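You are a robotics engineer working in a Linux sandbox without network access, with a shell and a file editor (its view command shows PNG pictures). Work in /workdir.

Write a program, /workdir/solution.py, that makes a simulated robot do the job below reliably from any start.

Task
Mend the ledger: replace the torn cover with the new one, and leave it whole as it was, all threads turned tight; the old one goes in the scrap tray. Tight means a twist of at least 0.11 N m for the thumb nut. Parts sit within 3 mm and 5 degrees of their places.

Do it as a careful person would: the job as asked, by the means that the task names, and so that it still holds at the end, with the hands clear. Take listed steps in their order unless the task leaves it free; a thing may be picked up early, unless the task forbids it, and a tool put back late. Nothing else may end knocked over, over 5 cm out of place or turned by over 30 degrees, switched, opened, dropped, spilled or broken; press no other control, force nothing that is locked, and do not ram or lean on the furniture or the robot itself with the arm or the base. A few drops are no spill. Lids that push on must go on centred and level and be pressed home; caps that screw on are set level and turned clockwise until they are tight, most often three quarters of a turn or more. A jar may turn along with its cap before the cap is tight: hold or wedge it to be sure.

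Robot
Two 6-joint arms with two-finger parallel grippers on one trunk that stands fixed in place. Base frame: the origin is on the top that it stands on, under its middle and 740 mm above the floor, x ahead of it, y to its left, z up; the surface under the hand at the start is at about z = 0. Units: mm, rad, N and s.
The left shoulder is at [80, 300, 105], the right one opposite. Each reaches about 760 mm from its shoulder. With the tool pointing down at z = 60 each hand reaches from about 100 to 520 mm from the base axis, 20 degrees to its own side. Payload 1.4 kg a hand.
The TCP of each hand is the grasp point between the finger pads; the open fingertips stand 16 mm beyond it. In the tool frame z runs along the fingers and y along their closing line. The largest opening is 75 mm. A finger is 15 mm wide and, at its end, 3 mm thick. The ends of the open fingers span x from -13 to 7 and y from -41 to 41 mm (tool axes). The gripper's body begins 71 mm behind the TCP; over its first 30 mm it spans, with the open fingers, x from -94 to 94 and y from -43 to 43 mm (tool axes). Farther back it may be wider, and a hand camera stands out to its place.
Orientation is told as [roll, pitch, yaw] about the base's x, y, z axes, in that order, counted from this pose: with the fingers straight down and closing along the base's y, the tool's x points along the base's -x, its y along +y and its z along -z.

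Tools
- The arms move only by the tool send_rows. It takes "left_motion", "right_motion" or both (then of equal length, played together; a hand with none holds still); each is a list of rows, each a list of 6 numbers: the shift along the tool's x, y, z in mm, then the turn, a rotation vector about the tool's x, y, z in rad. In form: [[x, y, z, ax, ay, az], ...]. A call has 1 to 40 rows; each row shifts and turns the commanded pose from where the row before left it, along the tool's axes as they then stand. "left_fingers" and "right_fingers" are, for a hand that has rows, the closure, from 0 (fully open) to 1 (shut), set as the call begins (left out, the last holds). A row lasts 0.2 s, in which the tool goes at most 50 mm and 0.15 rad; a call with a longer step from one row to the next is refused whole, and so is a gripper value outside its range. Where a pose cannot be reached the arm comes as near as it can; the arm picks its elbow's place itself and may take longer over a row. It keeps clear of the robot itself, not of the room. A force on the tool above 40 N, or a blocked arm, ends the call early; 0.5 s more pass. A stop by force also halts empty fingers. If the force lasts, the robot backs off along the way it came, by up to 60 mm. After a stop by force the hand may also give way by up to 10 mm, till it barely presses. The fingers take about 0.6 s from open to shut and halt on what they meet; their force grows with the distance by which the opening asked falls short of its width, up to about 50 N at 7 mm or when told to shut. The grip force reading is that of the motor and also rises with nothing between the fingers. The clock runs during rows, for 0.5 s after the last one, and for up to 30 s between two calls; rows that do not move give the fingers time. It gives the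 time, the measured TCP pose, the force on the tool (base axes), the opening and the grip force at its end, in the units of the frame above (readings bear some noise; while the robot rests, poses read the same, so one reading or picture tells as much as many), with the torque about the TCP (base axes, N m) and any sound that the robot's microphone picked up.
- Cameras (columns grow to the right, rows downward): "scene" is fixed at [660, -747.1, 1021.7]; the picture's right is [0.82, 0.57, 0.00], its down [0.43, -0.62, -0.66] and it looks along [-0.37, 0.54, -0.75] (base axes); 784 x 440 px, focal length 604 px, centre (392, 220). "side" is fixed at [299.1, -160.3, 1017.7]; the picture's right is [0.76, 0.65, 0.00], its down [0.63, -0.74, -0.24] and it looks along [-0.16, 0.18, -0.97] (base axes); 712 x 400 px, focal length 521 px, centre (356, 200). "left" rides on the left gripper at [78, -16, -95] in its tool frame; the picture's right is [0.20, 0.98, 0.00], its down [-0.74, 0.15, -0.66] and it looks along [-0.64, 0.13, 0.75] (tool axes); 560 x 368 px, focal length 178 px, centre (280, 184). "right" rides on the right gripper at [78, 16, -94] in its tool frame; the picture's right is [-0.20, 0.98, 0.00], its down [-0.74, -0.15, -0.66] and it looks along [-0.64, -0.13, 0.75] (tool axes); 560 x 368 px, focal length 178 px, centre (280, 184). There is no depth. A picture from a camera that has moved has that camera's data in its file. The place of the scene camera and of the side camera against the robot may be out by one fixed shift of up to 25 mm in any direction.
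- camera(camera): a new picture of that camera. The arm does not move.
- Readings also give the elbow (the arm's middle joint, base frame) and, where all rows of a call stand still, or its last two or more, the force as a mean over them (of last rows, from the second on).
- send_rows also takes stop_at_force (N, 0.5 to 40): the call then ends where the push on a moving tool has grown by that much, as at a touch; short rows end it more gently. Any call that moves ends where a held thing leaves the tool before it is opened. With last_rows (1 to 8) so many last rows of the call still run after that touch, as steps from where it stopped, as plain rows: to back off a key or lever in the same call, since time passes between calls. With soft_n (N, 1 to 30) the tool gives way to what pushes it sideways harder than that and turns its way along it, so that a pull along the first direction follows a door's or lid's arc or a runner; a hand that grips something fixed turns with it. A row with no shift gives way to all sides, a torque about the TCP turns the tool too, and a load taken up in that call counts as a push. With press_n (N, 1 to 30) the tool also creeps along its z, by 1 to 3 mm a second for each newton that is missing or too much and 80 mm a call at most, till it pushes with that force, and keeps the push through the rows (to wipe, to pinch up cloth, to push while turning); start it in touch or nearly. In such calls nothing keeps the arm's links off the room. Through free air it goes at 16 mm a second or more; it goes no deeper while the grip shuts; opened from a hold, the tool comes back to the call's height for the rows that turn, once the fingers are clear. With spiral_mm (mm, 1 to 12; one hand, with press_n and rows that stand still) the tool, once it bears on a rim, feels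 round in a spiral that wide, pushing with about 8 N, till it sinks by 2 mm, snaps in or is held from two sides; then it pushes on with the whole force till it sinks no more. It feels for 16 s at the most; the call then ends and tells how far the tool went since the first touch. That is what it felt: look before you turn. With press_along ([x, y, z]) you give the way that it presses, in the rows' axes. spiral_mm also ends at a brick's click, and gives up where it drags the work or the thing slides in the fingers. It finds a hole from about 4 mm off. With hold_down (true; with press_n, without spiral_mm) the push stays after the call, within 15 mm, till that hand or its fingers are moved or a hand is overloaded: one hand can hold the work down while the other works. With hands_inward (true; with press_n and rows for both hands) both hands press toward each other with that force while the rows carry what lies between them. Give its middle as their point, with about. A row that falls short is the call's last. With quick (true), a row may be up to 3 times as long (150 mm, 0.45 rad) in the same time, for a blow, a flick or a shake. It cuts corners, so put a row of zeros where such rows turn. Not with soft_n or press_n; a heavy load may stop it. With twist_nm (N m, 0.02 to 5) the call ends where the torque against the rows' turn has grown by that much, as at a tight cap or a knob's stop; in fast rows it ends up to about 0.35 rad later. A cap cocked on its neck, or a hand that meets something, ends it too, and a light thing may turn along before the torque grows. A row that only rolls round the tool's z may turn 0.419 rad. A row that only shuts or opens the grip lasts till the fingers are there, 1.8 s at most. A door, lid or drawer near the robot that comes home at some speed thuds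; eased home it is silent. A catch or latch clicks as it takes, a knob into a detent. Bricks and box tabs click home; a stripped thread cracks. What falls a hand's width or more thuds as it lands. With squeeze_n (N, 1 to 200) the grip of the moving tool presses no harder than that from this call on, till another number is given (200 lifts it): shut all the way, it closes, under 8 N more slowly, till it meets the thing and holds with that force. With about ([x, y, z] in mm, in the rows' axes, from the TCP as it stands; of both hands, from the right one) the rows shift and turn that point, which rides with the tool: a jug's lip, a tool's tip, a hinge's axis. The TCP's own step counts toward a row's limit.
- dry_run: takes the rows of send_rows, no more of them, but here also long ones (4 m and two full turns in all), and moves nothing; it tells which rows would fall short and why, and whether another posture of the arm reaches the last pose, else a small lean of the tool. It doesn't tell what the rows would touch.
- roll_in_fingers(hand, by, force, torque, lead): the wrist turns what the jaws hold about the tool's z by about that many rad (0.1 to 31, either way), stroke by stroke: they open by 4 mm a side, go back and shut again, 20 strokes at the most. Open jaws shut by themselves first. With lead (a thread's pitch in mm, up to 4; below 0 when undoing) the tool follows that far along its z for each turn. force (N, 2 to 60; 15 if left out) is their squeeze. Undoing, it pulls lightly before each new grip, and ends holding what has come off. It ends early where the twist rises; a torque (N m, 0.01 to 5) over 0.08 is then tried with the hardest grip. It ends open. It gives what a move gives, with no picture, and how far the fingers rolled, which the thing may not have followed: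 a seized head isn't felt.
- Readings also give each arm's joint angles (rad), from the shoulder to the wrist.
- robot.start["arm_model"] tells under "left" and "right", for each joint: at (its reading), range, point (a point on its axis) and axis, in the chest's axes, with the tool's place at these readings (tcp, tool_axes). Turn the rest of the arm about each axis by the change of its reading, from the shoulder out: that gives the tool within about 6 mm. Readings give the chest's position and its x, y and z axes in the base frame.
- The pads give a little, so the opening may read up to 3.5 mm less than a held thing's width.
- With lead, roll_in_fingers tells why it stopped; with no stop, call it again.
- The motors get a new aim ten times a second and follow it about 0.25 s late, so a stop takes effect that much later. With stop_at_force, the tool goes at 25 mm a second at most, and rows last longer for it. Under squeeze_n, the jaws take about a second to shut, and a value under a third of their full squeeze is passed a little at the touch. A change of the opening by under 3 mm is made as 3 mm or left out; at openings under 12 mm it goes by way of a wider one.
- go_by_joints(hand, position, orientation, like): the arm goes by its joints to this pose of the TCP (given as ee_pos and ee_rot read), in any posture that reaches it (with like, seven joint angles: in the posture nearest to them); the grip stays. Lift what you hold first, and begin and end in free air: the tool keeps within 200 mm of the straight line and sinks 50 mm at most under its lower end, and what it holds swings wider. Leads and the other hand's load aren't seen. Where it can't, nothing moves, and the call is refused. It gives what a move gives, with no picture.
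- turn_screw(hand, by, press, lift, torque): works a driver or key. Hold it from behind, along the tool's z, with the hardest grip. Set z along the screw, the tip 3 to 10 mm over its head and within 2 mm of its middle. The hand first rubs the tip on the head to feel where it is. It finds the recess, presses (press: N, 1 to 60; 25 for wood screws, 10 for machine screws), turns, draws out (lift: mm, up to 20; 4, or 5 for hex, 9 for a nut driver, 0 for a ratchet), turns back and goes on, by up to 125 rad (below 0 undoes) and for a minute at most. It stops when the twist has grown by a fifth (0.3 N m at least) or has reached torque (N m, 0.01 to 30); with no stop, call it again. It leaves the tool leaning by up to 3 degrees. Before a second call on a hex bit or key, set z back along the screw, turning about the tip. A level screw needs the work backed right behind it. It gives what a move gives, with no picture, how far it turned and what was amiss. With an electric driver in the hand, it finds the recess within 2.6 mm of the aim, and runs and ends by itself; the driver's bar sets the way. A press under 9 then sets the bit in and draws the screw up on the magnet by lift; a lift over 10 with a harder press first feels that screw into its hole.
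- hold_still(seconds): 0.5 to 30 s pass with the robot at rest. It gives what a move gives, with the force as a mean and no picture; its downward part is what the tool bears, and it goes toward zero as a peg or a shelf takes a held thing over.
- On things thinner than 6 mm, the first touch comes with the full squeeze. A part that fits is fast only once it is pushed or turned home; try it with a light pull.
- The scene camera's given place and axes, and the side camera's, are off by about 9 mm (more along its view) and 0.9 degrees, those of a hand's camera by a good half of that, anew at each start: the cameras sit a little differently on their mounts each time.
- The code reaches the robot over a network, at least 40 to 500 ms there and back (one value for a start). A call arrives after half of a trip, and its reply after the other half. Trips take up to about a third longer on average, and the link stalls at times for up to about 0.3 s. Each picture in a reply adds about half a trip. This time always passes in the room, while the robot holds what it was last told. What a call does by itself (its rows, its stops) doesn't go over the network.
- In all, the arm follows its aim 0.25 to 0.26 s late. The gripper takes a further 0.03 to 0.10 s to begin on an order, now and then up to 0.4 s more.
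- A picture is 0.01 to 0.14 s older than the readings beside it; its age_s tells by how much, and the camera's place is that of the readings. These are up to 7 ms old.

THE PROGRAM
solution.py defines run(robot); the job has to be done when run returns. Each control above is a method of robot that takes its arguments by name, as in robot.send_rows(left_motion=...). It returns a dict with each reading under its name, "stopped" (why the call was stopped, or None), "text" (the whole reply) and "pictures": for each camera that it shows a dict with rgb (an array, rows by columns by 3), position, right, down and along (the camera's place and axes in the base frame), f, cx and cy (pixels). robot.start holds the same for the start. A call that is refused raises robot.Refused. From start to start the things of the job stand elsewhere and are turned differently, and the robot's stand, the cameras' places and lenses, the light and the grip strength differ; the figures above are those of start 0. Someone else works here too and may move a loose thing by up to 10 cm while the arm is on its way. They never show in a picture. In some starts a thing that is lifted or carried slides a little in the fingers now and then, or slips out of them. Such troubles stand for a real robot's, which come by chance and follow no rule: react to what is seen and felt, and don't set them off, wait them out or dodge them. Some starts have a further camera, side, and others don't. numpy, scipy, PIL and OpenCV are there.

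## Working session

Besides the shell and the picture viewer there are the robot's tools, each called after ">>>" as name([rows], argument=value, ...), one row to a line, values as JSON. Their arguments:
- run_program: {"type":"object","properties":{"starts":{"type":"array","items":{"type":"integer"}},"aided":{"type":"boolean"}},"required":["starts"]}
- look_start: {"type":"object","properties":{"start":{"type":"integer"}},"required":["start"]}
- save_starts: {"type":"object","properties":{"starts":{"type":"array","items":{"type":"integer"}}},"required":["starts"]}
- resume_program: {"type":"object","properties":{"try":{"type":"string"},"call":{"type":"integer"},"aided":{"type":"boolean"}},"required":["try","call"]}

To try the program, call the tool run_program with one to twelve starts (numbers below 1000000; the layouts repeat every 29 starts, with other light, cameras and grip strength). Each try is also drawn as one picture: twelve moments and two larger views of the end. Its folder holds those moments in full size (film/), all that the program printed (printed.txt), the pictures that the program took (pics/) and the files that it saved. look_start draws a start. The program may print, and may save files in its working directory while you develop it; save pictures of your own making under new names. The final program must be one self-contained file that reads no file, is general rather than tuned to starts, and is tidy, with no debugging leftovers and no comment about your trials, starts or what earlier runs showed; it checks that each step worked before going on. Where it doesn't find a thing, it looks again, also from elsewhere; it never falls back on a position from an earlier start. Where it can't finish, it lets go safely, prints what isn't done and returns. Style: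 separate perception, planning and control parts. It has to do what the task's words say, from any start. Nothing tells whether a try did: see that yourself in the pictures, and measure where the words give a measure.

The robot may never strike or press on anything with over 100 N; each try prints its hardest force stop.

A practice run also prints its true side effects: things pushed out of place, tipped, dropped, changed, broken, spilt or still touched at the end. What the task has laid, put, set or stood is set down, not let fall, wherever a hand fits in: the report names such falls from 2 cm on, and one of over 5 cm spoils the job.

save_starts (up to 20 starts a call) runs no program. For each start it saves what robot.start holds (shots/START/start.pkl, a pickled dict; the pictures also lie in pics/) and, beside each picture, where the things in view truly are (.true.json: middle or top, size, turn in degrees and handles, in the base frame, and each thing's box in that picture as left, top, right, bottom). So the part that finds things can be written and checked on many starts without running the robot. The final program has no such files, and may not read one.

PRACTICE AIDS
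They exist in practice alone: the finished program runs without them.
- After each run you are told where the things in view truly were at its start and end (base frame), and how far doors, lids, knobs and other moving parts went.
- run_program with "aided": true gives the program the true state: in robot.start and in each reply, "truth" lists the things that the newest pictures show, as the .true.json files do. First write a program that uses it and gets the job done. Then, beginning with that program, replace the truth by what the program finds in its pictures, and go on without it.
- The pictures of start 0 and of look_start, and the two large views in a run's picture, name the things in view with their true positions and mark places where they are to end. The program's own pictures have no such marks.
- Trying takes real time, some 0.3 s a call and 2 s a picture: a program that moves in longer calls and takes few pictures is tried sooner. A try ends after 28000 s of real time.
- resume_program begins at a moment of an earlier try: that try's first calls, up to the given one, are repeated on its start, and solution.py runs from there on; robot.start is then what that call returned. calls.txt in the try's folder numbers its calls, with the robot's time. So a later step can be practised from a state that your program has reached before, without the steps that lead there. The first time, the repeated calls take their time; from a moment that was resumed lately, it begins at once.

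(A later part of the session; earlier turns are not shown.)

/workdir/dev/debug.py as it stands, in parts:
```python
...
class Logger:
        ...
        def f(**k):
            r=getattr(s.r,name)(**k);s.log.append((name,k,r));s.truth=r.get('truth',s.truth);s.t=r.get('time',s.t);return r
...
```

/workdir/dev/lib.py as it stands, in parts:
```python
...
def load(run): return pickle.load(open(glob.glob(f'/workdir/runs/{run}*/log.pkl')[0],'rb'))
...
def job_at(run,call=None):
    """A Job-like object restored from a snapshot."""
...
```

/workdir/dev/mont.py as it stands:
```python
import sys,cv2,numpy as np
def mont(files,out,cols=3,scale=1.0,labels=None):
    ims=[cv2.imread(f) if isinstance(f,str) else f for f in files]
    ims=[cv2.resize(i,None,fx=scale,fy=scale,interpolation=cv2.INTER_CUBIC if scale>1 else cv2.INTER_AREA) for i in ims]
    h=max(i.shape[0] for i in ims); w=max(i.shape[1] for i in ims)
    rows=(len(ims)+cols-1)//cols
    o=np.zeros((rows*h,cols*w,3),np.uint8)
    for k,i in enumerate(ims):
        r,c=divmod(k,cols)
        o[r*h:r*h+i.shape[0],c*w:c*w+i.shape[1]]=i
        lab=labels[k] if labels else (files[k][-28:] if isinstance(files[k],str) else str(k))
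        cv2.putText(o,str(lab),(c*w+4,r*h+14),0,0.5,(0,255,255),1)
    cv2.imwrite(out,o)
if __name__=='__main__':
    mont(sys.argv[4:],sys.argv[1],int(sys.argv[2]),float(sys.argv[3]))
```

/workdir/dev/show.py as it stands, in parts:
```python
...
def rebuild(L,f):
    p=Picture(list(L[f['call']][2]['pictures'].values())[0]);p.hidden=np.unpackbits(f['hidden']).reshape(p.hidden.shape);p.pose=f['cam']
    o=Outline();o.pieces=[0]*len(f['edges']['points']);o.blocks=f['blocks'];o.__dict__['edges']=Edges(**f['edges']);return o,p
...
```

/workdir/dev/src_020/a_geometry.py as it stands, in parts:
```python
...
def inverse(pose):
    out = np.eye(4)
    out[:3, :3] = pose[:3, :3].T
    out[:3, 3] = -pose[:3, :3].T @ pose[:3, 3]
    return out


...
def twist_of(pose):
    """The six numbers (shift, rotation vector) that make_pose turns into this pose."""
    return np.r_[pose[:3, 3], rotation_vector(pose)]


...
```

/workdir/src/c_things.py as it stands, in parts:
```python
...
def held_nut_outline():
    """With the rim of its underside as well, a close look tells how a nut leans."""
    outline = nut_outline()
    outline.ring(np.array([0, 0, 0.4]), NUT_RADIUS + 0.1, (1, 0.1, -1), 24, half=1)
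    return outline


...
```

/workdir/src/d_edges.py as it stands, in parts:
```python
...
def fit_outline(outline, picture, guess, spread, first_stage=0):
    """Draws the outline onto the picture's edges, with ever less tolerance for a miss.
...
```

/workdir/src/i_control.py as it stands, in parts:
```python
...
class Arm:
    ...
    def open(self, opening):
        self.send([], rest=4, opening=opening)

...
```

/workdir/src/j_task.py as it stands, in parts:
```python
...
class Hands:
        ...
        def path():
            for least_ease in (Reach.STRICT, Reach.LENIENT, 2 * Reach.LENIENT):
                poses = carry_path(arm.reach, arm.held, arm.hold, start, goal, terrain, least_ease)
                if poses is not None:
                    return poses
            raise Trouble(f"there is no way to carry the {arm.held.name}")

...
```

```bash
cd /workdir; cat dev/q16.py; echo; cat dev/lib.py; ls runs | tr '\n' ' '; du -sh runs; df -h /workdir | tail -1
```

```text
from lib import *
import os,re
from show import rebuild
def one(run):
    out=[];L=load(run);F=pickle.load(open(f'/workdir/runs/{run}/fits.pkl','rb'));j=job_at(run)
    for l in open(f'/workdir/runs/{run}/trace.txt'):
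        if 'held thumb' not in l: continue
        c=int(l.split()[0]);f=[f for f in F if f['call']==c and len(f['edges']['points'])==48][0];o,p=rebuild(L,f)
        tilts=[int(x) for x in re.findall(r't(\d+)>',l)];mount=j.calibration.mount(L[c][1]['camera'])
        s=f'{run} {c} true {max(tilts)}'
        for st,sp in((1,(1,0.3,2.5,1e-3,0.05,1e-3)),):
            g=fit_outline(held_nut_outline(),p,f['guess'],sp,st);e=twist_of(inverse(f['guess'])@g.pose)
            out.append((s,g.matched,g.share,e[0],e[2],np.degrees(e[4]),max(tilts)))
    return out
if __name__=='__main__':
    from multiprocessing import Pool
    runs=[os.path.basename(d) for d in sorted(glob.glob('/workdir/runs/027_start*'))+sorted(glob.glob('/workdir/runs/023_start[0127]*'))]
    with Pool(2) as Q: R=sum(Q.map(one,runs),[])
    A=np.array([r[1:] for r in R]);ok=A[:,-1]<=1
    print(len(A),np.percentile(A[ok],[0,2,10,50,90,98,100],axis=0))
    for r in R:
        if r[-1]>1 or abs(r[5])>3 or r[2]<.75: print(r[0],np.round(r[1:],2))

import sys,pickle,glob,json,time
sys.path.insert(0,'/workdir/dev')
for f in sorted(glob.glob('/workdir/src/*.py')): exec(compile(open(f).read(),f,'exec'))
from mont import mont
np.set_printoptions(suppress=True,precision=2,linewidth=200)
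def rp(reply,side):
    pose=np.eye(4);pose[:3,:3]=Rotation.from_euler('xyz',reply[side+'_ee_rot']).as_matrix();pose[:3,3]=reply[side+'_ee_pos'];return pose@POINT_DOWN
def misses(o,pic,X):
    e=o.seen_from(pic,X);n,pl,s=edge_candidates(pic,e,X,3);m=pl-(pic.project(apply(X,e.points))*n).sum(1)[:,None]
    b=np.minimum(s,.3)*np.exp(-.5*(m/.7)**2);b/=b.sum(1,keepdims=True)+.03
    return e,n,(b*m).sum(1)/(b.sum(1)+1e-9),b.sum(1)
def draw(o,pic,X,S=2,gamma=.8,crop=None):
    im=cv2.resize((255*(np.clip(pic.rgb,0,255)/255)**gamma).astype(np.uint8)[:,:,::-1].copy(),None,fx=S,fy=S,interpolation=cv2.INTER_CUBIC)
    if len(o.seen_from(pic,X).points):
        e,n,m,w=misses(o,pic,X)
        for p,w in zip(pic.project(apply(X,e.points)),w): cv2.circle(im,tuple(int(v) for v in((p+.5)*S-.5)*8),10,(0,255,0) if w>.4 else (0,0,255),-1,cv2.LINE_AA,3)
    cs,_=cv2.findContours(cv2.resize(pic.hidden,None,fx=S,fy=S,interpolation=0),1,1);cv2.drawContours(im,cs,-1,(255,0,255),1)
    if crop: im=im[int(crop[1]*S):int(crop[3]*S),int(crop[0]*S):int(crop[2]*S)]
    return im
def true_pose(t): return flat_pose(t['centre'][0],t['centre'][1],t['foot_top_z'][0],np.radians(t['yaw']))
def load(run): return pickle.load(open(glob.glob(f'/workdir/runs/{run}*/log.pkl')[0],'rb'))
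def angles_of(chain,r,h): return chain.solve(read_pose(r,h),np.array(r[h+'_joint angles'])[Chain.JOINTS])
def start_cal(st):
    ch={h:Chain(st,h) for h in('left','right')};cal=Calibration(st,ch)
    for h in ch:
        f=fit_outline(fingers_outline(h),Picture(st['pictures'][h]),inverse(cal.mount(h)),[4.5,2.7,4.5]+[.005]*3);cal.add(h,None,f)
    return ch,cal
def hand_pic(cal,d,last,h):
    p=Picture(d);q=angles_of(cal.chains[h],last,h);p.pose=cal.tool(h,q)@cal.mount(h)
    for b in hand_bodies(last[h+'_gripper_width']): p.hide(apply(inverse(cal.mount(h)),b))
    return p,q
BACKLASH=np.radians([.12,.03,0.001,0.001,.045,.05])
def walk(L):
    """Yields (index, hand, picture data, last reading, angles less slack, reply) for hand pictures."""
    ch={h:Chain(L[0][2],h) for h in('left','right')};sl={h:np.zeros(6) for h in ch};q={}
    for i,(name,k,r) in enumerate(L):
        if 'left_ee_pos' in r:
            last=r
            for h in ch:
                n=angles_of(ch[h],r,h);sl[h]=np.clip(sl[h]+n-q.get(h,n),-BACKLASH,BACKLASH);q[h]=n
        if name=='camera' and k['camera'] in ch: h=k['camera'];yield i,h,r['pictures'][h],last,q[h]-sl[h],r
def hand_pic(cal,d,last,h,q):
    p=Picture(d);p.pose=cal.tool(h,q)@cal.mount(h)
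    for b in hand_bodies(last[h+'_gripper_width']): p.hide(apply(inverse(cal.mount(h)),b))
    return p
def job_at(run,call=None):
    """A Job-like object restored from a snapshot."""
    import types
    d=glob.glob(f'/workdir/runs/{run}')[0];S=pickle.load(open(d+'/snap.pkl','rb'));s=S[call] if call is not None else S[max(S)]
    st=pickle.load(open(d+'/log.pkl','rb'))[0][2]
    j=Job(types.SimpleNamespace(start=st));w=j.world;vars(j.calibration).update(s['cal']);w.green=s['table'];w.lain|=s['lain'];w.nut_heights=s['heights'];vars(j).update(s['job'])
    for h,a in j.arms.items(): vars(a).update(s['arms'][h])
    for t,v in zip([w.torn,w.new,w.ledger,w.tray]+w.nuts,s['things']): vars(t).update(v)
    for c in(w.torn,w.new): dress_cover(c,w.nut_heights if c.on_ledger else None)
    return j
def P(T): return 'None' if T is None else '(%.1f %.1f %.1f y%.1f)'%(*T[:3,3],np.degrees(yaw_of(T) if T[2,2]>0 else tool_yaw(T)))
003_start0 004_start0 004_start12 004_start4 005_start1 005_start12 005_start4 006_start1 006_start4 007_start4 008_start4 009_start4 010_start4 011_start4 012_start4 013_start4 013_start5 014_start4 015_start4 016_start4 017_start4 018_start4 019_start0 019_start1 019_start2 019_start3 019_start5 019_start6 020_start0 020_start1 020_start10 020_start18 020_start2 020_start26 020_start27 020_start3 020_start5 020_start6 020_start7 020_start8 021_start2 022_start2 023_start0 023_start1 023_start11 023_start12 023_start18 023_start2 023_start26 023_start27 023_start6 023_start7 023_start8 023_start9 024_start12 025_start12 026_start6 027_start13 027_start14 027_start15 027_start16 027_start17 027_start19 027_start20 027_start21 027_start22 027_start23 027_start24 027_start25 028_start17 5.5G	runs
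/dev/vda        252G  7.4G   74G  10% /
```

```bash
cd /workdir; cat src/a_geometry.py src/d_edges.py src/e_search.py
```

```text
import copy
import itertools
from collections import Counter
from dataclasses import dataclass
from functools import cached_property

import cv2
import numpy as np
from scipy import ndimage
from scipy.optimize import least_squares
from scipy.spatial.transform import Rotation


# =====================================================================================
# Geometry. Poses are 4 x 4 matrices, lengths are in mm, angles in rad.
# =====================================================================================

POINT_DOWN = np.diag([-1.0, 1.0, -1.0, 1.0])


def rotation(vector):
    return cv2.Rodrigues(np.asarray(vector, float))[0]


def rotation_vector(matrix):
    return Rotation.from_matrix(matrix[:3, :3]).as_rotvec()


def make_pose(position=(0, 0, 0), turn=(0, 0, 0)):
    pose = np.eye(4)
    pose[:3, :3] = rotation(turn)
    pose[:3, 3] = position
    return pose


def shift(x=0.0, y=0.0, z=0.0):
    return make_pose((x, y, z))


def flat_pose(x, y, z, yaw):
    return make_pose((x, y, z), (0, 0, yaw))


def down_pose(position, yaw):
    """A tool pose with the fingers straight down; at yaw 0 they close along the base's y."""
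    return make_pose(position, (0, 0, yaw)) @ POINT_DOWN


def inverse(pose):
    out = np.eye(4)
    out[:3, :3] = pose[:3, :3].T
    out[:3, 3] = -pose[:3, :3].T @ pose[:3, 3]
    return out


def apply(pose, points):
    return np.asarray(points, float) @ pose[:3, :3].T + pose[:3, 3]


def twist_of(pose):
    """The six numbers (shift, rotation vector) that make_pose turns into this pose."""
    return np.r_[pose[:3, 3], rotation_vector(pose)]


def flattened(pose, z):
    return flat_pose(pose[0, 3], pose[1, 3], z, yaw_of(pose))


def distance(first, second):
    return float(np.linalg.norm(first[:3, 3] - second[:3, 3]))


def yaw_of(pose):
    return float(np.arctan2(pose[1, 0], pose[0, 0]))


def tool_yaw(pose):
    return float(np.arctan2(-pose[1, 0], -pose[0, 0]))


def tilt_of(pose):
    return float(np.arccos(min(1.0, abs(pose[2, 2]))))


def wrap(angle):
    return (angle + np.pi) % (2 * np.pi) - np.pi


def heading(angle):
    return np.array([np.cos(angle), np.sin(angle), 0.0])


def blend(first, second, share):
    """The pose that lies this share of the way from the first to the second."""
    step = twist_of(inverse(first) @ second) * share
    return first @ make_pose(step[:3], step[3:])


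def adjoint(pose):
    """Carries a small twist from the pose's own axes into those that the pose is given in."""
    out = np.zeros((6, 6))
    out[:3, :3] = out[3:, 3:] = pose[:3, :3]
    out[:3, 3:] = np.cross(pose[:3, 3], pose[:3, :3].T).T
    return out


# =====================================================================================
# Perception, first part: fitting the outline of a thing to a picture
# =====================================================================================

class Picture:
    """A picture, its lens, its camera's pose and a mask of what is known to be in the way."""

    def __init__(self, data):
        self.rgb = np.asarray(data["rgb"], np.float32)
        self.focal = data["f"]
        self.centre = np.array([data["cx"], data["cy"]]) - 0.5
        axes = np.array([data["right"], data["down"], data["along"]]).T
        self.pose = make_pose(data["position"], Rotation.from_matrix(axes).as_rotvec())
        self.hidden = np.zeros(self.rgb.shape[:2], np.uint8)

    @cached_property
    def chroma(self):
        """The logarithms of red and of blue over green, less the cast that shows on the table."""
        light = np.log(cv2.blur(self.rgb, (2, 2)) + 8)
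        chroma = light[..., [0, 2]] - light[..., [1]]
        table = chroma[np.linalg.norm(chroma - TINTS["green"][0], axis=2) < 0.13]
        if len(table) > 2000:
            chroma -= np.median(table, axis=0) - TINTS["green"][0]
        return chroma

    def project(self, points):
        """Pixels of points that are given in the camera's axes."""
        return self.focal * points[..., :2] / np.maximum(points[..., 2:], 1e-3) + self.centre

    def sample(self, pixels):
        pixels = pixels.astype(np.float32)
        return cv2.remap(self.rgb, pixels[..., 0], pixels[..., 1], cv2.INTER_CUBIC,
                         borderMode=cv2.BORDER_REPLICATE)

    def shows(self, points):
        """Which of these points, in the camera's axes, lie in the open part of the picture."""
        pixels = self.project(points)
        size = np.array(self.hidden.shape[::-1])
        inside = (points[..., 2] > 20) & ((pixels > 3) & (pixels < size - 4)).all(-1)
        cells = np.clip(pixels, 0, size - 1).astype(int)
        return inside & (self.hidden[cells[..., 1], cells[..., 0]] == 0)

    def hide(self, points, grow=2):
        """Masks the convex body round these points, which are given in the camera's axes."""
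        points = points[points[:, 2] > 10]
        if len(points) >= 3:
            hull = cv2.convexHull(np.clip(self.project(points), -4000, 4000).astype(np.int32))
            cv2.fillConvexPoly(self.hidden, hull, 1)
            cv2.polylines(self.hidden, [hull], True, 1, 2 * grow + 1)


@dataclass
class Edges:
    """Short pieces of edge in a thing's own axes."""
    points: np.ndarray
    along: np.ndarray       # each piece from end to end
    inward: np.ndarray      # toward the side that has the stated contrast
    contrast: np.ndarray    # the colour of that side less the other's
    ridge: np.ndarray       # thin lines rather than steps
    facing: np.ndarray      # a piece is seen only from this side
    radius: np.ndarray      # not 0: the flank of a cylinder round the piece

    def __getitem__(self, which):
        return Edges(*(values[which] for values in vars(self).values()))


class Outline:
    """The edges of a thing, and the solid blocks of it that may hide some of them."""

    def __init__(self):
        self.pieces, self.blocks = [], []

    def add(self, point, along, inward, contrast, ridge=False, facing=(0, 0, 1), radius=0.0):
        contrast = np.asarray(contrast, float)
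        self.pieces.append((point, along, inward, contrast / np.linalg.norm(contrast), ridge,
                            facing, radius))

    def line(self, start, end, inward, contrast, step=7.0, **kind):
        start, end = np.array(start, float), np.array(end, float)
        count = max(1, round(np.linalg.norm(end - start) / step))
        for k in range(count):
            self.add(start + (end - start) * (k + 0.5) / count, (end - start) / count, inward,
                     contrast, **kind)

    def ring(self, centre, radius, contrast, count=16, half=0):
        """A level circle: all of it, or just its half near the eye (1) or far from it (-1)."""
        for angle in np.arange(count) * 2 * np.pi / count:
            self.add(centre + radius * heading(angle), heading(angle + np.pi / 2) * radius * 0.2,
                     -heading(angle), contrast,
                     facing=half * (heading(angle) - (0, 0, 0.15)) if half else (0, 0, 1))

    def flanks(self, start, end, radius, contrast, count):
        """Both sides of a cylinder round this line, wherever they show."""
        for side, k in itertools.product((-1, 1), range(count)):
            self.add(start + (end - start) * (k + 0.5) / count, (end - start) / count, (0, 0, 0), contrast,
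                     radius=side * radius)

    @cached_property
    def edges(self):
        return Edges(*(np.array(values, float) for values in zip(*self.pieces)))

    def seen_from(self, picture, pose):
        """The edges that show when the thing has this pose in the camera's axes."""
        eye = inverse(pose)[:3, 3]
        edges = self.edges[np.arange(len(self.pieces))]
        across = np.cross(edges.along, eye - edges.points)
        across /= np.linalg.norm(across, axis=1, keepdims=True) + 1e-9
        edges.points += across * edges.radius[:, None]
        edges.inward -= across * np.sign(edges.radius)[:, None]
        sight = eye - edges.points + 1e-9
        keep = (sight * edges.facing).sum(1) > 0.02 * np.linalg.norm(sight, axis=1)
        for low, high in self.blocks:
            first = (np.array(low) + 0.3 - edges.points) / sight
            second = (np.array(high) - 0.3 - edges.points) / sight
            enter, leave = np.minimum(first, second).max(1), np.maximum(first, second).min(1)
            keep &= (leave <= enter) | (enter <= 0)
        return edges[keep & picture.shows(apply(pose, edges.points))]


@dataclass
class Fit:
    pose: np.ndarray        # of the thing in the camera's axes, held toward the guess
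    free_pose: np.ndarray   # the same by the picture alone
    weight: np.ndarray      # the picture's information on a twist in the thing's axes
    matched: int
    share: float            # of the edges in view, those that were found

    @property
    def is_firm(self):
        """Whether edges were found in enough directions to fix the thing's place."""
        firmness = np.linalg.eigvalsh(self.weight[:2, :2])
        return self.matched * firmness[0] > 2 * firmness.sum()

    @property
    def range(self):
        return np.linalg.norm(self.pose[:3, 3])

    @property
    def merit(self):
        return self.matched * self.share ** 2


def edge_candidates(picture, edges, pose, reach):
    """Across each edge: its normal in the picture, and the three best places with their strengths."""
    def pixels(points):
        return picture.project(apply(pose, points))

    middle = pixels(edges.points)
    along = pixels(edges.points + edges.along / 2) - pixels(edges.points - edges.along / 2)
    normals = along[:, ::-1] * [1, -1]
    normals /= np.linalg.norm(normals, axis=1, keepdims=True) + 1e-9
    inward = pixels(edges.points + edges.inward * 0.1) - middle
    normals *= np.where((inward * normals).sum(1) < 0, -1, 1)[:, None]

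    offsets = np.arange(-reach - 4, reach + 4.01, 0.5)
    grid = (middle[:, None, None] + offsets[None, :, None, None] * normals[:, None, None]
            + np.linspace(-0.4, 0.4, 5)[None, None, :, None] * along[:, None, None])
    colours = picture.sample(grid.reshape(len(middle), -1, 2)).reshape(*grid.shape[:3], 3).mean(2)
    signal = np.einsum("nlc,nc->nl", colours, edges.contrast)
    response = np.where(edges.ridge[:, None] > 0,
                        -8 * ndimage.gaussian_filter1d(signal, 2.0, axis=1, order=2),
                        4 * ndimage.gaussian_filter1d(signal, 1.5, axis=1, order=1))
    response /= ndimage.uniform_filter1d(colours.mean(2), 13, axis=1) + 25

    inner = response[:, 8:-8]
    peaks = np.where((inner > response[:, 7:-9]) & (inner >= response[:, 9:-7]) & (inner > 0.04),
                     inner, 0)
    best = np.argsort(-peaks, axis=1)[:, :3]
    strength = np.take_along_axis(peaks, best, 1)
    before, at, after = (np.take_along_axis(response, best + 8 + k, 1) for k in (-1, 0, 1))
    fine = 0.25 * (before - after) / np.minimum(before - 2 * at + after, -1e-9) * (strength > 0)
    return normals, (middle * normals).sum(1)[:, None] + offsets[best + 8] + fine, strength


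def edge_slopes(picture, points, normals, pose):
    """How each edge moves across itself with a twist in the thing's axes."""
    seen = apply(pose, points)
    depth = np.maximum(seen[:, 2:], 1.0)
    slope = np.c_[normals / depth, -(normals * seen[:, :2]).sum(1, keepdims=True) / depth ** 2]
    slope = picture.focal * slope @ pose[:3, :3]
    return np.c_[slope, np.cross(points, slope)]


def shows_hole(picture, nut):
    """Whether the face of a nut that has this pose in the camera's axes is dark in its middle."""
    points = [[radius * heading(k * np.pi / 6) + (0, 0, NUT_HEIGHT) for k in range(12)] for radius in (1, 7)]
    middle, around = picture.sample(picture.project(apply(nut, points))).sum(-1)
    return bool(middle.mean() < 0.6 * np.percentile(around, 20))


FIT_STAGES = ((30, (14, 9, 6, 4, 3)), (10, (4, 3, 2)), (4, (1.5, 1.0, 0.7)), (3, (0.7, 0.6, 0.6)))


def fit_outline(outline, picture, guess, spread, first_stage=0):
    """Draws the outline onto the picture's edges, with ever less tolerance for a miss.

    The guess is in the camera's axes; spread tells how far it may be off, as a twist.
    """
    pose, prior = guess.copy(), np.diag(np.asarray(spread, float) ** -2)
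    for reach, tolerances in FIT_STAGES[first_stage:]:
        edges = outline.seen_from(picture, pose)
        if len(edges.points) < 4:
            return Fit(guess, guess, np.zeros((6, 6)), 0, 0.0)
        normals, places, strength = edge_candidates(picture, edges, pose, reach)
        for tolerance in np.repeat(tolerances, 3):
            now = (picture.project(apply(pose, edges.points)) * normals).sum(1)
            misses = places - now[:, None]
            belief = np.minimum(strength, 0.3) * np.exp(-0.5 * (misses / tolerance) ** 2)
            belief /= belief.sum(1, keepdims=True) + 0.03
            slopes = edge_slopes(picture, edges.points, normals, pose)
            weight = (slopes.T * belief.sum(1)) @ slopes / tolerance ** 2
            pull = slopes.T @ (belief * misses).sum(1) / tolerance ** 2
            step = np.linalg.solve(weight + prior, pull - prior @ twist_of(inverse(guess) @ pose))
            last, pose = pose, pose @ make_pose(step[:3], step[3:])
    free = np.linalg.solve(weight + np.diag([1e-3] * 3 + [50.0] * 3), pull)
    found = belief.sum(1) > 0.4
    return Fit(pose, last @ make_pose(free[:3], free[3:]), weight, int(found.sum()), found.mean())


# =====================================================================================
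# Perception, second part: colours on a plan of the table
# =====================================================================================

class Plan:
    """A grid over all of the table that the arms can work on; rows go with x, columns with y."""

    LOW, HIGH = np.array([-40.0, -660.0]), np.array([640.0, 660.0])

    def __init__(self, cell):
        self.cell = cell
        axes = [np.arange(low, high, cell) for low, high in zip(self.LOW, self.HIGH)]
        self.places = np.stack(np.meshgrid(*axes, indexing="ij"), -1)
        self.shape = self.places.shape[:2]

    def cells(self, points):
        cells = np.round((np.asarray(points)[..., :2] - self.LOW) / self.cell).astype(int)
        return tuple(np.moveaxis(np.clip(cells, 0, np.array(self.shape) - 1), -1, 0))

    def footprint(self, corners):
        mask = np.zeros(self.shape, np.uint8)
        cells = ((corners[:, :2] - self.LOW) / self.cell)[:, ::-1]
        cv2.fillConvexPoly(mask, cv2.convexHull(np.round(cells * 16).astype(np.int32)), 1, shift=4)
        return mask > 0

    def tinted(self, picture, z, tints):
        """For each tint, the cells that show it if what the picture shows lies at height z."""
        points = np.concatenate([self.places, np.full((*self.shape, 1), z)], -1)
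        seen = apply(inverse(picture.pose), points)
        steep = np.linalg.norm(seen, axis=-1) < 3.2 * (picture.pose[2, 3] - z)
        pixels = picture.project(seen).astype(np.float32)
        chroma = cv2.remap(picture.chroma, pixels[..., 0], pixels[..., 1], cv2.INTER_LINEAR)
        shown = picture.shows(seen) & steep
        return [(shown & has_tint(chroma, tint)).astype(np.float32) for tint in tints]


def has_tint(chroma, tint):
    wanted, leeway = TINTS[tint]
    if tint in ("grey", "white"):
        return np.linalg.norm(chroma - wanted, axis=-1) < leeway
    ratio = (chroma[..., 0] + 1j * chroma[..., 1]) / complex(*wanted)
    return (np.abs(np.angle(ratio)) < leeway) & (np.abs(ratio) > 0.6)


def rough_places(picture, thing, level, count=2):
    """Poses at which a patch of the thing's colour and size stands out from the table."""
    is_round = thing.half[0] == thing.half[1]
    plan = Plan(2.5 if is_round else 6.0)
    own, table = plan.tinted(picture, level + thing.face, (thing.tint, "green"))
    reach = int(np.linalg.norm(thing.half) / plan.cell) + 6
    offsets = np.moveaxis(np.mgrid[-reach:reach + 1, -reach:reach + 1], 0, -1) * plan.cell
    yaws = np.radians([0] if is_round else range(0, 180, 9))
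    scores = []
    for yaw in yaws:
        beyond = (np.abs(offsets @ rotation((0, 0, yaw))[:2, :2]) - thing.half).max(-1) / plan.cell
        inside, around = beyond <= 0, (beyond > 1) & (beyond <= 4)
        inside, around = (inside / inside.sum(), around / around.sum())
        scores.append(cv2.filter2D(own, -1, inside - around, borderType=cv2.BORDER_CONSTANT)
                      + cv2.filter2D(table, -1, around / 3 - inside, borderType=cv2.BORDER_CONSTANT))
    best, best_yaw = np.max(scores, axis=0), yaws[np.argmax(scores, axis=0)]
    poses = []
    for _ in range(count):
        cell = np.unravel_index(best.argmax(), best.shape)
        if best[cell] < (0.55 if is_round else 0.25):
            break
        poses.append(flat_pose(*plan.places[cell], level, best_yaw[cell]))
        best[np.linalg.norm(plan.places - plan.places[cell], axis=-1) < 1.2 * thing.half[0] + 8] = 0
    return poses


class Terrain:
    """Heights on the table. What is neither bare table nor a known thing counts as tall."""

    TALL = 118.0

    def __init__(self, plan, green, lain, solids):
        """green: the cells seen as bare table; lain: those that a known thing covers or has covered."""
        self.plan, self.top = plan, np.zeros(plan.shape, bool)
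        table = green | ndimage.binary_dilation(lain)
        if green.any():
            patches, _ = ndimage.label(table)
            self.top = plan.footprint(plan.places[patches == np.bincount(patches[table]).argmax()])
        tall = ndimage.binary_opening(self.top & ~table, iterations=3)
        self.heights = np.zeros(plan.shape)
        for corners in solids:
            cells = plan.footprint(corners)
            self.heights[cells] = np.maximum(self.heights[cells], corners[:, 2].max())
        self.padded = ndimage.grey_dilation(self.heights, size=(5, 5))
        self.padded[ndimage.binary_dilation(tall, iterations=4) & ~lain] = self.TALL
        self.heights[ndimage.binary_dilation(tall, iterations=2) & ~lain] = self.TALL
        self.room = ndimage.distance_transform_edt(self.top & (self.heights == 0)) * plan.cell

    def tight(self):
        """The same terrain without the safety margins round its solids."""
        terrain = copy.copy(self)
        terrain.padded = self.heights
        return terrain

    def is_open(self, point):
        """Whether a thing of the job could lie at this point."""
        cell = self.plan.cells(point)
        return bool(self.top[cell] and self.heights[cell] < self.TALL)

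    def headroom(self, points):
        """How far the lowest of these points is over what stands under or close beside it."""
        return float((points[..., 2] - self.padded[self.plan.cells(points)]).min())

    def elbow_room(self, points):
        """How far these points are from anything that is not bare table."""
        return float(self.room[self.plan.cells(points)].min())
```

```bash
cd /workdir/dev; cat > q17.py <<'EOF'
from lib import *
import os,re
from show import rebuild
def one(run):
    out=[];L=load(run);F=pickle.load(open(f'/workdir/runs/{run}/fits.pkl','rb'));j=job_at(run)
    for l in open(f'/workdir/runs/{run}/trace.txt'):
        if 'held thumb' not in l: continue
        c=int(l.split()[0]);f=[f for f in F if f['call']==c and len(f['edges']['points'])==48][0];o,p=rebuild(L,f)
        tilts=[int(x) for x in re.findall(r't(\d+)>',l)]
        s=f'{run} {c} true {max(tilts)}';r=[]
        for st,sp in((1,(1,0.3,2.5,1e-3,0.05,1e-3)),(1,(2,0.5,5,1e-3,0.15,1e-3)),(0,(3,0.5,5,1e-3,0.2,1e-3))):
            g=fit_outline(held_nut_outline(),p,f['guess'],sp,st);e=twist_of(inverse(f['guess'])@g.pose)
            r+=[g.matched,g.share,e[0],e[2],np.degrees(e[4])]
        out.append((s,*r,max(tilts)))
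    return out
if __name__=='__main__':
    from multiprocessing import Pool
    runs=[os.path.basename(d) for d in sorted(glob.glob('/workdir/runs/027_start*'))+sorted(glob.glob('/workdir/runs/023_start[0127]*'))]
    with Pool(2) as Q: R=sum(Q.map(one,runs),[])
    A=np.array([r[1:] for r in R]);ok=A[:,-1]<=1
    print(len(A));print(np.percentile(A[ok],[0,2,10,50,90,98,100],axis=0))
    for r in R:
        if r[-1]>1 or abs(r[5])>3 or r[2]<.8 or abs(r[4])>3: print(r[0],np.round(r[1:],2))
EOF
time python3 q17.py
```

```text
231
[[13.    0.78 -1.99 -6.54 -2.77 11.    0.73 -2.66 -7.24 -3.26 11.    0.73 -2.89 -7.21 -3.44  0.  ]
 [14.    0.83 -1.19 -2.18 -2.2  13.    0.83 -1.68 -2.49 -2.62 12.16  0.83 -1.87 -2.82 -2.82  0.  ]
 [15.    0.88 -0.63 -1.21 -1.82 15.    0.88 -0.76 -1.46 -2.19 15.    0.88 -0.83 -1.53 -2.27  0.  ]
 [17.    1.    0.42  0.07 -0.75 17.    1.    0.56 -0.07 -0.96 17.    1.    0.6  -0.13 -1.05  0.  ]
 [18.    1.    1.19  1.08  0.1  18.    1.    1.64  0.96  0.1  18.    1.    1.84  0.87  0.09  1.  ]
 [19.    1.    1.7   1.64  0.32 18.84  1.    2.3   1.83  0.39 18.84  1.    2.55  1.83  0.44  1.  ]
 [19.    1.    2.86  2.65  0.55 19.    1.    4.23  2.36  0.71 19.    1.    4.67  2.2   0.74  1.  ]]
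027_start14 134 true 2 [15.    0.88  0.2  -0.59 -1.37 15.    0.88  0.3  -0.7  -1.57 15.    0.88  0.36 -0.75 -1.63  2.  ]
027_start15 274 true 6 [18.    1.    0.52 -0.9   5.03 18.    1.    0.44 -0.92  5.48 18.    1.    0.48 -0.97  5.49  6.  ]
027_start15 276 true 6 [16.    0.89  0.68 -1.05  4.95 16.    0.89  0.73 -1.22  5.31 16.    0.89  0.79 -1.31  5.28  6.  ]
027_start15 278 true 6 [18.    1.    0.68 -0.89  4.62 18.    1.    0.78 -1.13  4.94 18.    1.    0.83 -1.19  4.92  6.  ]
027_start16 291 true 1 [14.    0.78  0.26 -0.18 -2.43 15.    0.83  0.81 -0.72 -3.26 15.    0.83  0.96 -0.89 -3.44  1.  ]
027_start17 274 true 2 [17.    1.    0.82 -0.24 -1.62 16.    1.    1.02 -0.41 -2.   16.    1.    1.12 -0.55 -2.08  2.  ]
027_start22 132 true 3 [18.    1.   -0.04 -2.16 -2.26 18.    1.    0.24 -2.47 -2.65 18.    1.    0.26 -2.49 -2.67  3.  ]
027_start24 124 true 0 [18.    1.   -0.69 -6.51  0.18 18.    1.   -0.38 -7.03  0.23 18.    1.   -0.43 -6.97  0.27  0.  ]
027_start24 127 true 1 [18.    1.   -0.64 -6.01 -0.21 18.    1.   -0.41 -6.39 -0.2  18.    1.   -0.46 -6.32 -0.17  1.  ]
027_start24 238 true 6 [16.    0.94  0.68  0.84 -3.62 15.    0.88  1.67 -0.03 -4.99 15.    0.88  2.   -0.37 -5.33  6.  ]
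027_start24 241 true 6 [15.    0.94  1.37  0.53 -4.66 16.    0.94  2.15 -0.16 -6.13 16.    0.94  2.4  -0.42 -6.38  6.  ]
027_start24 243 true 6 [13.    0.87  0.81  1.59 -5.01 14.    0.82  1.25  1.34 -6.36 13.    0.81  1.43  1.17 -6.58  6.  ]
027_start24 255 true 26 [  9.     0.53  -0.98   0.81  -8.19  11.     0.69  -0.19   0.57 -10.99  11.     0.69   0.09   0.36 -11.47  26.  ]
027_start24 258 true 27 [ 10.     0.62  -1.11   1.64  -9.43  11.     0.69  -0.47   1.55 -12.09  14.     1.    -5.2    7.53  26.82  27.  ]
027_start25 265 true 2 [17.    1.    0.18 -1.71 -1.24 17.    1.    0.45 -2.02 -1.52 17.    1.    0.5  -2.1  -1.56  2.  ]
027_start25 268 true 2 [15.    0.88 -0.02 -1.61 -0.99 15.    0.88  0.11 -1.76 -1.14 15.    0.88  0.12 -1.77 -1.16  2.  ]
027_start25 270 true 2 [15.    0.88  0.48 -2.18 -1.37 15.    0.88  1.06 -2.88 -1.87 15.    0.88  1.23 -3.07 -2.03  2.  ]
023_start0 135 true 2 [18.    1.   -0.07 -2.29 -1.58 18.    1.    0.2  -2.63 -1.9  18.    1.    0.23 -2.66 -1.94  2.  ]
023_start0 338 true 3 [17.    0.94  2.67 -0.79 -1.64 18.    1.    4.48 -2.87 -3.26 18.    1.    4.92 -3.38 -3.64  3.  ]
023_start0 360 true 6 [18.    1.   -0.19 -0.73  3.85 18.    1.   -0.49 -0.45  4.42 18.    1.   -0.55 -0.37  4.49  6.  ]
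023_start0 364 true 6 [16.    0.89  0.07 -0.72  3.05 16.    0.89 -0.06 -0.65  3.45 16.    0.89 -0.08 -0.63  3.49  6.  ]
023_start0 366 true 6 [15.    0.88 -0.04 -1.06  3.93 15.    0.88 -0.14 -1.05  4.43 15.    0.88 -0.18 -1.02  4.48  6.  ]
023_start11 82 true 2 [16.    0.94  0.12  0.03 -1.29 16.    0.94  0.28 -0.1  -1.6  16.    0.94  0.3  -0.13 -1.62  2.  ]
023_start11 85 true 2 [17.    1.    0.24 -0.12 -1.47 17.    1.    0.46 -0.33 -1.83 17.    1.    0.52 -0.4  -1.89  2.  ]
023_start11 321 true 0 [17.    1.   -0.55 -6.45 -0.02 17.    1.   -0.15 -7.1  -0.06 17.    1.   -0.18 -7.06 -0.03  0.  ]
023_start11 323 true 0 [18.    1.   -0.59 -6.54 -0.09 18.    1.   -0.16 -7.24 -0.15 18.    1.   -0.18 -7.21 -0.15  0.  ]
023_start7 133 true 2 [14.    0.88  2.28  0.    1.6  17.    0.94  4.27 -2.31  0.22 17.    0.94  4.77 -2.93 -0.18  2.  ]
real	0m5.606s
user	0m7.843s
sys	0m1.601s
```

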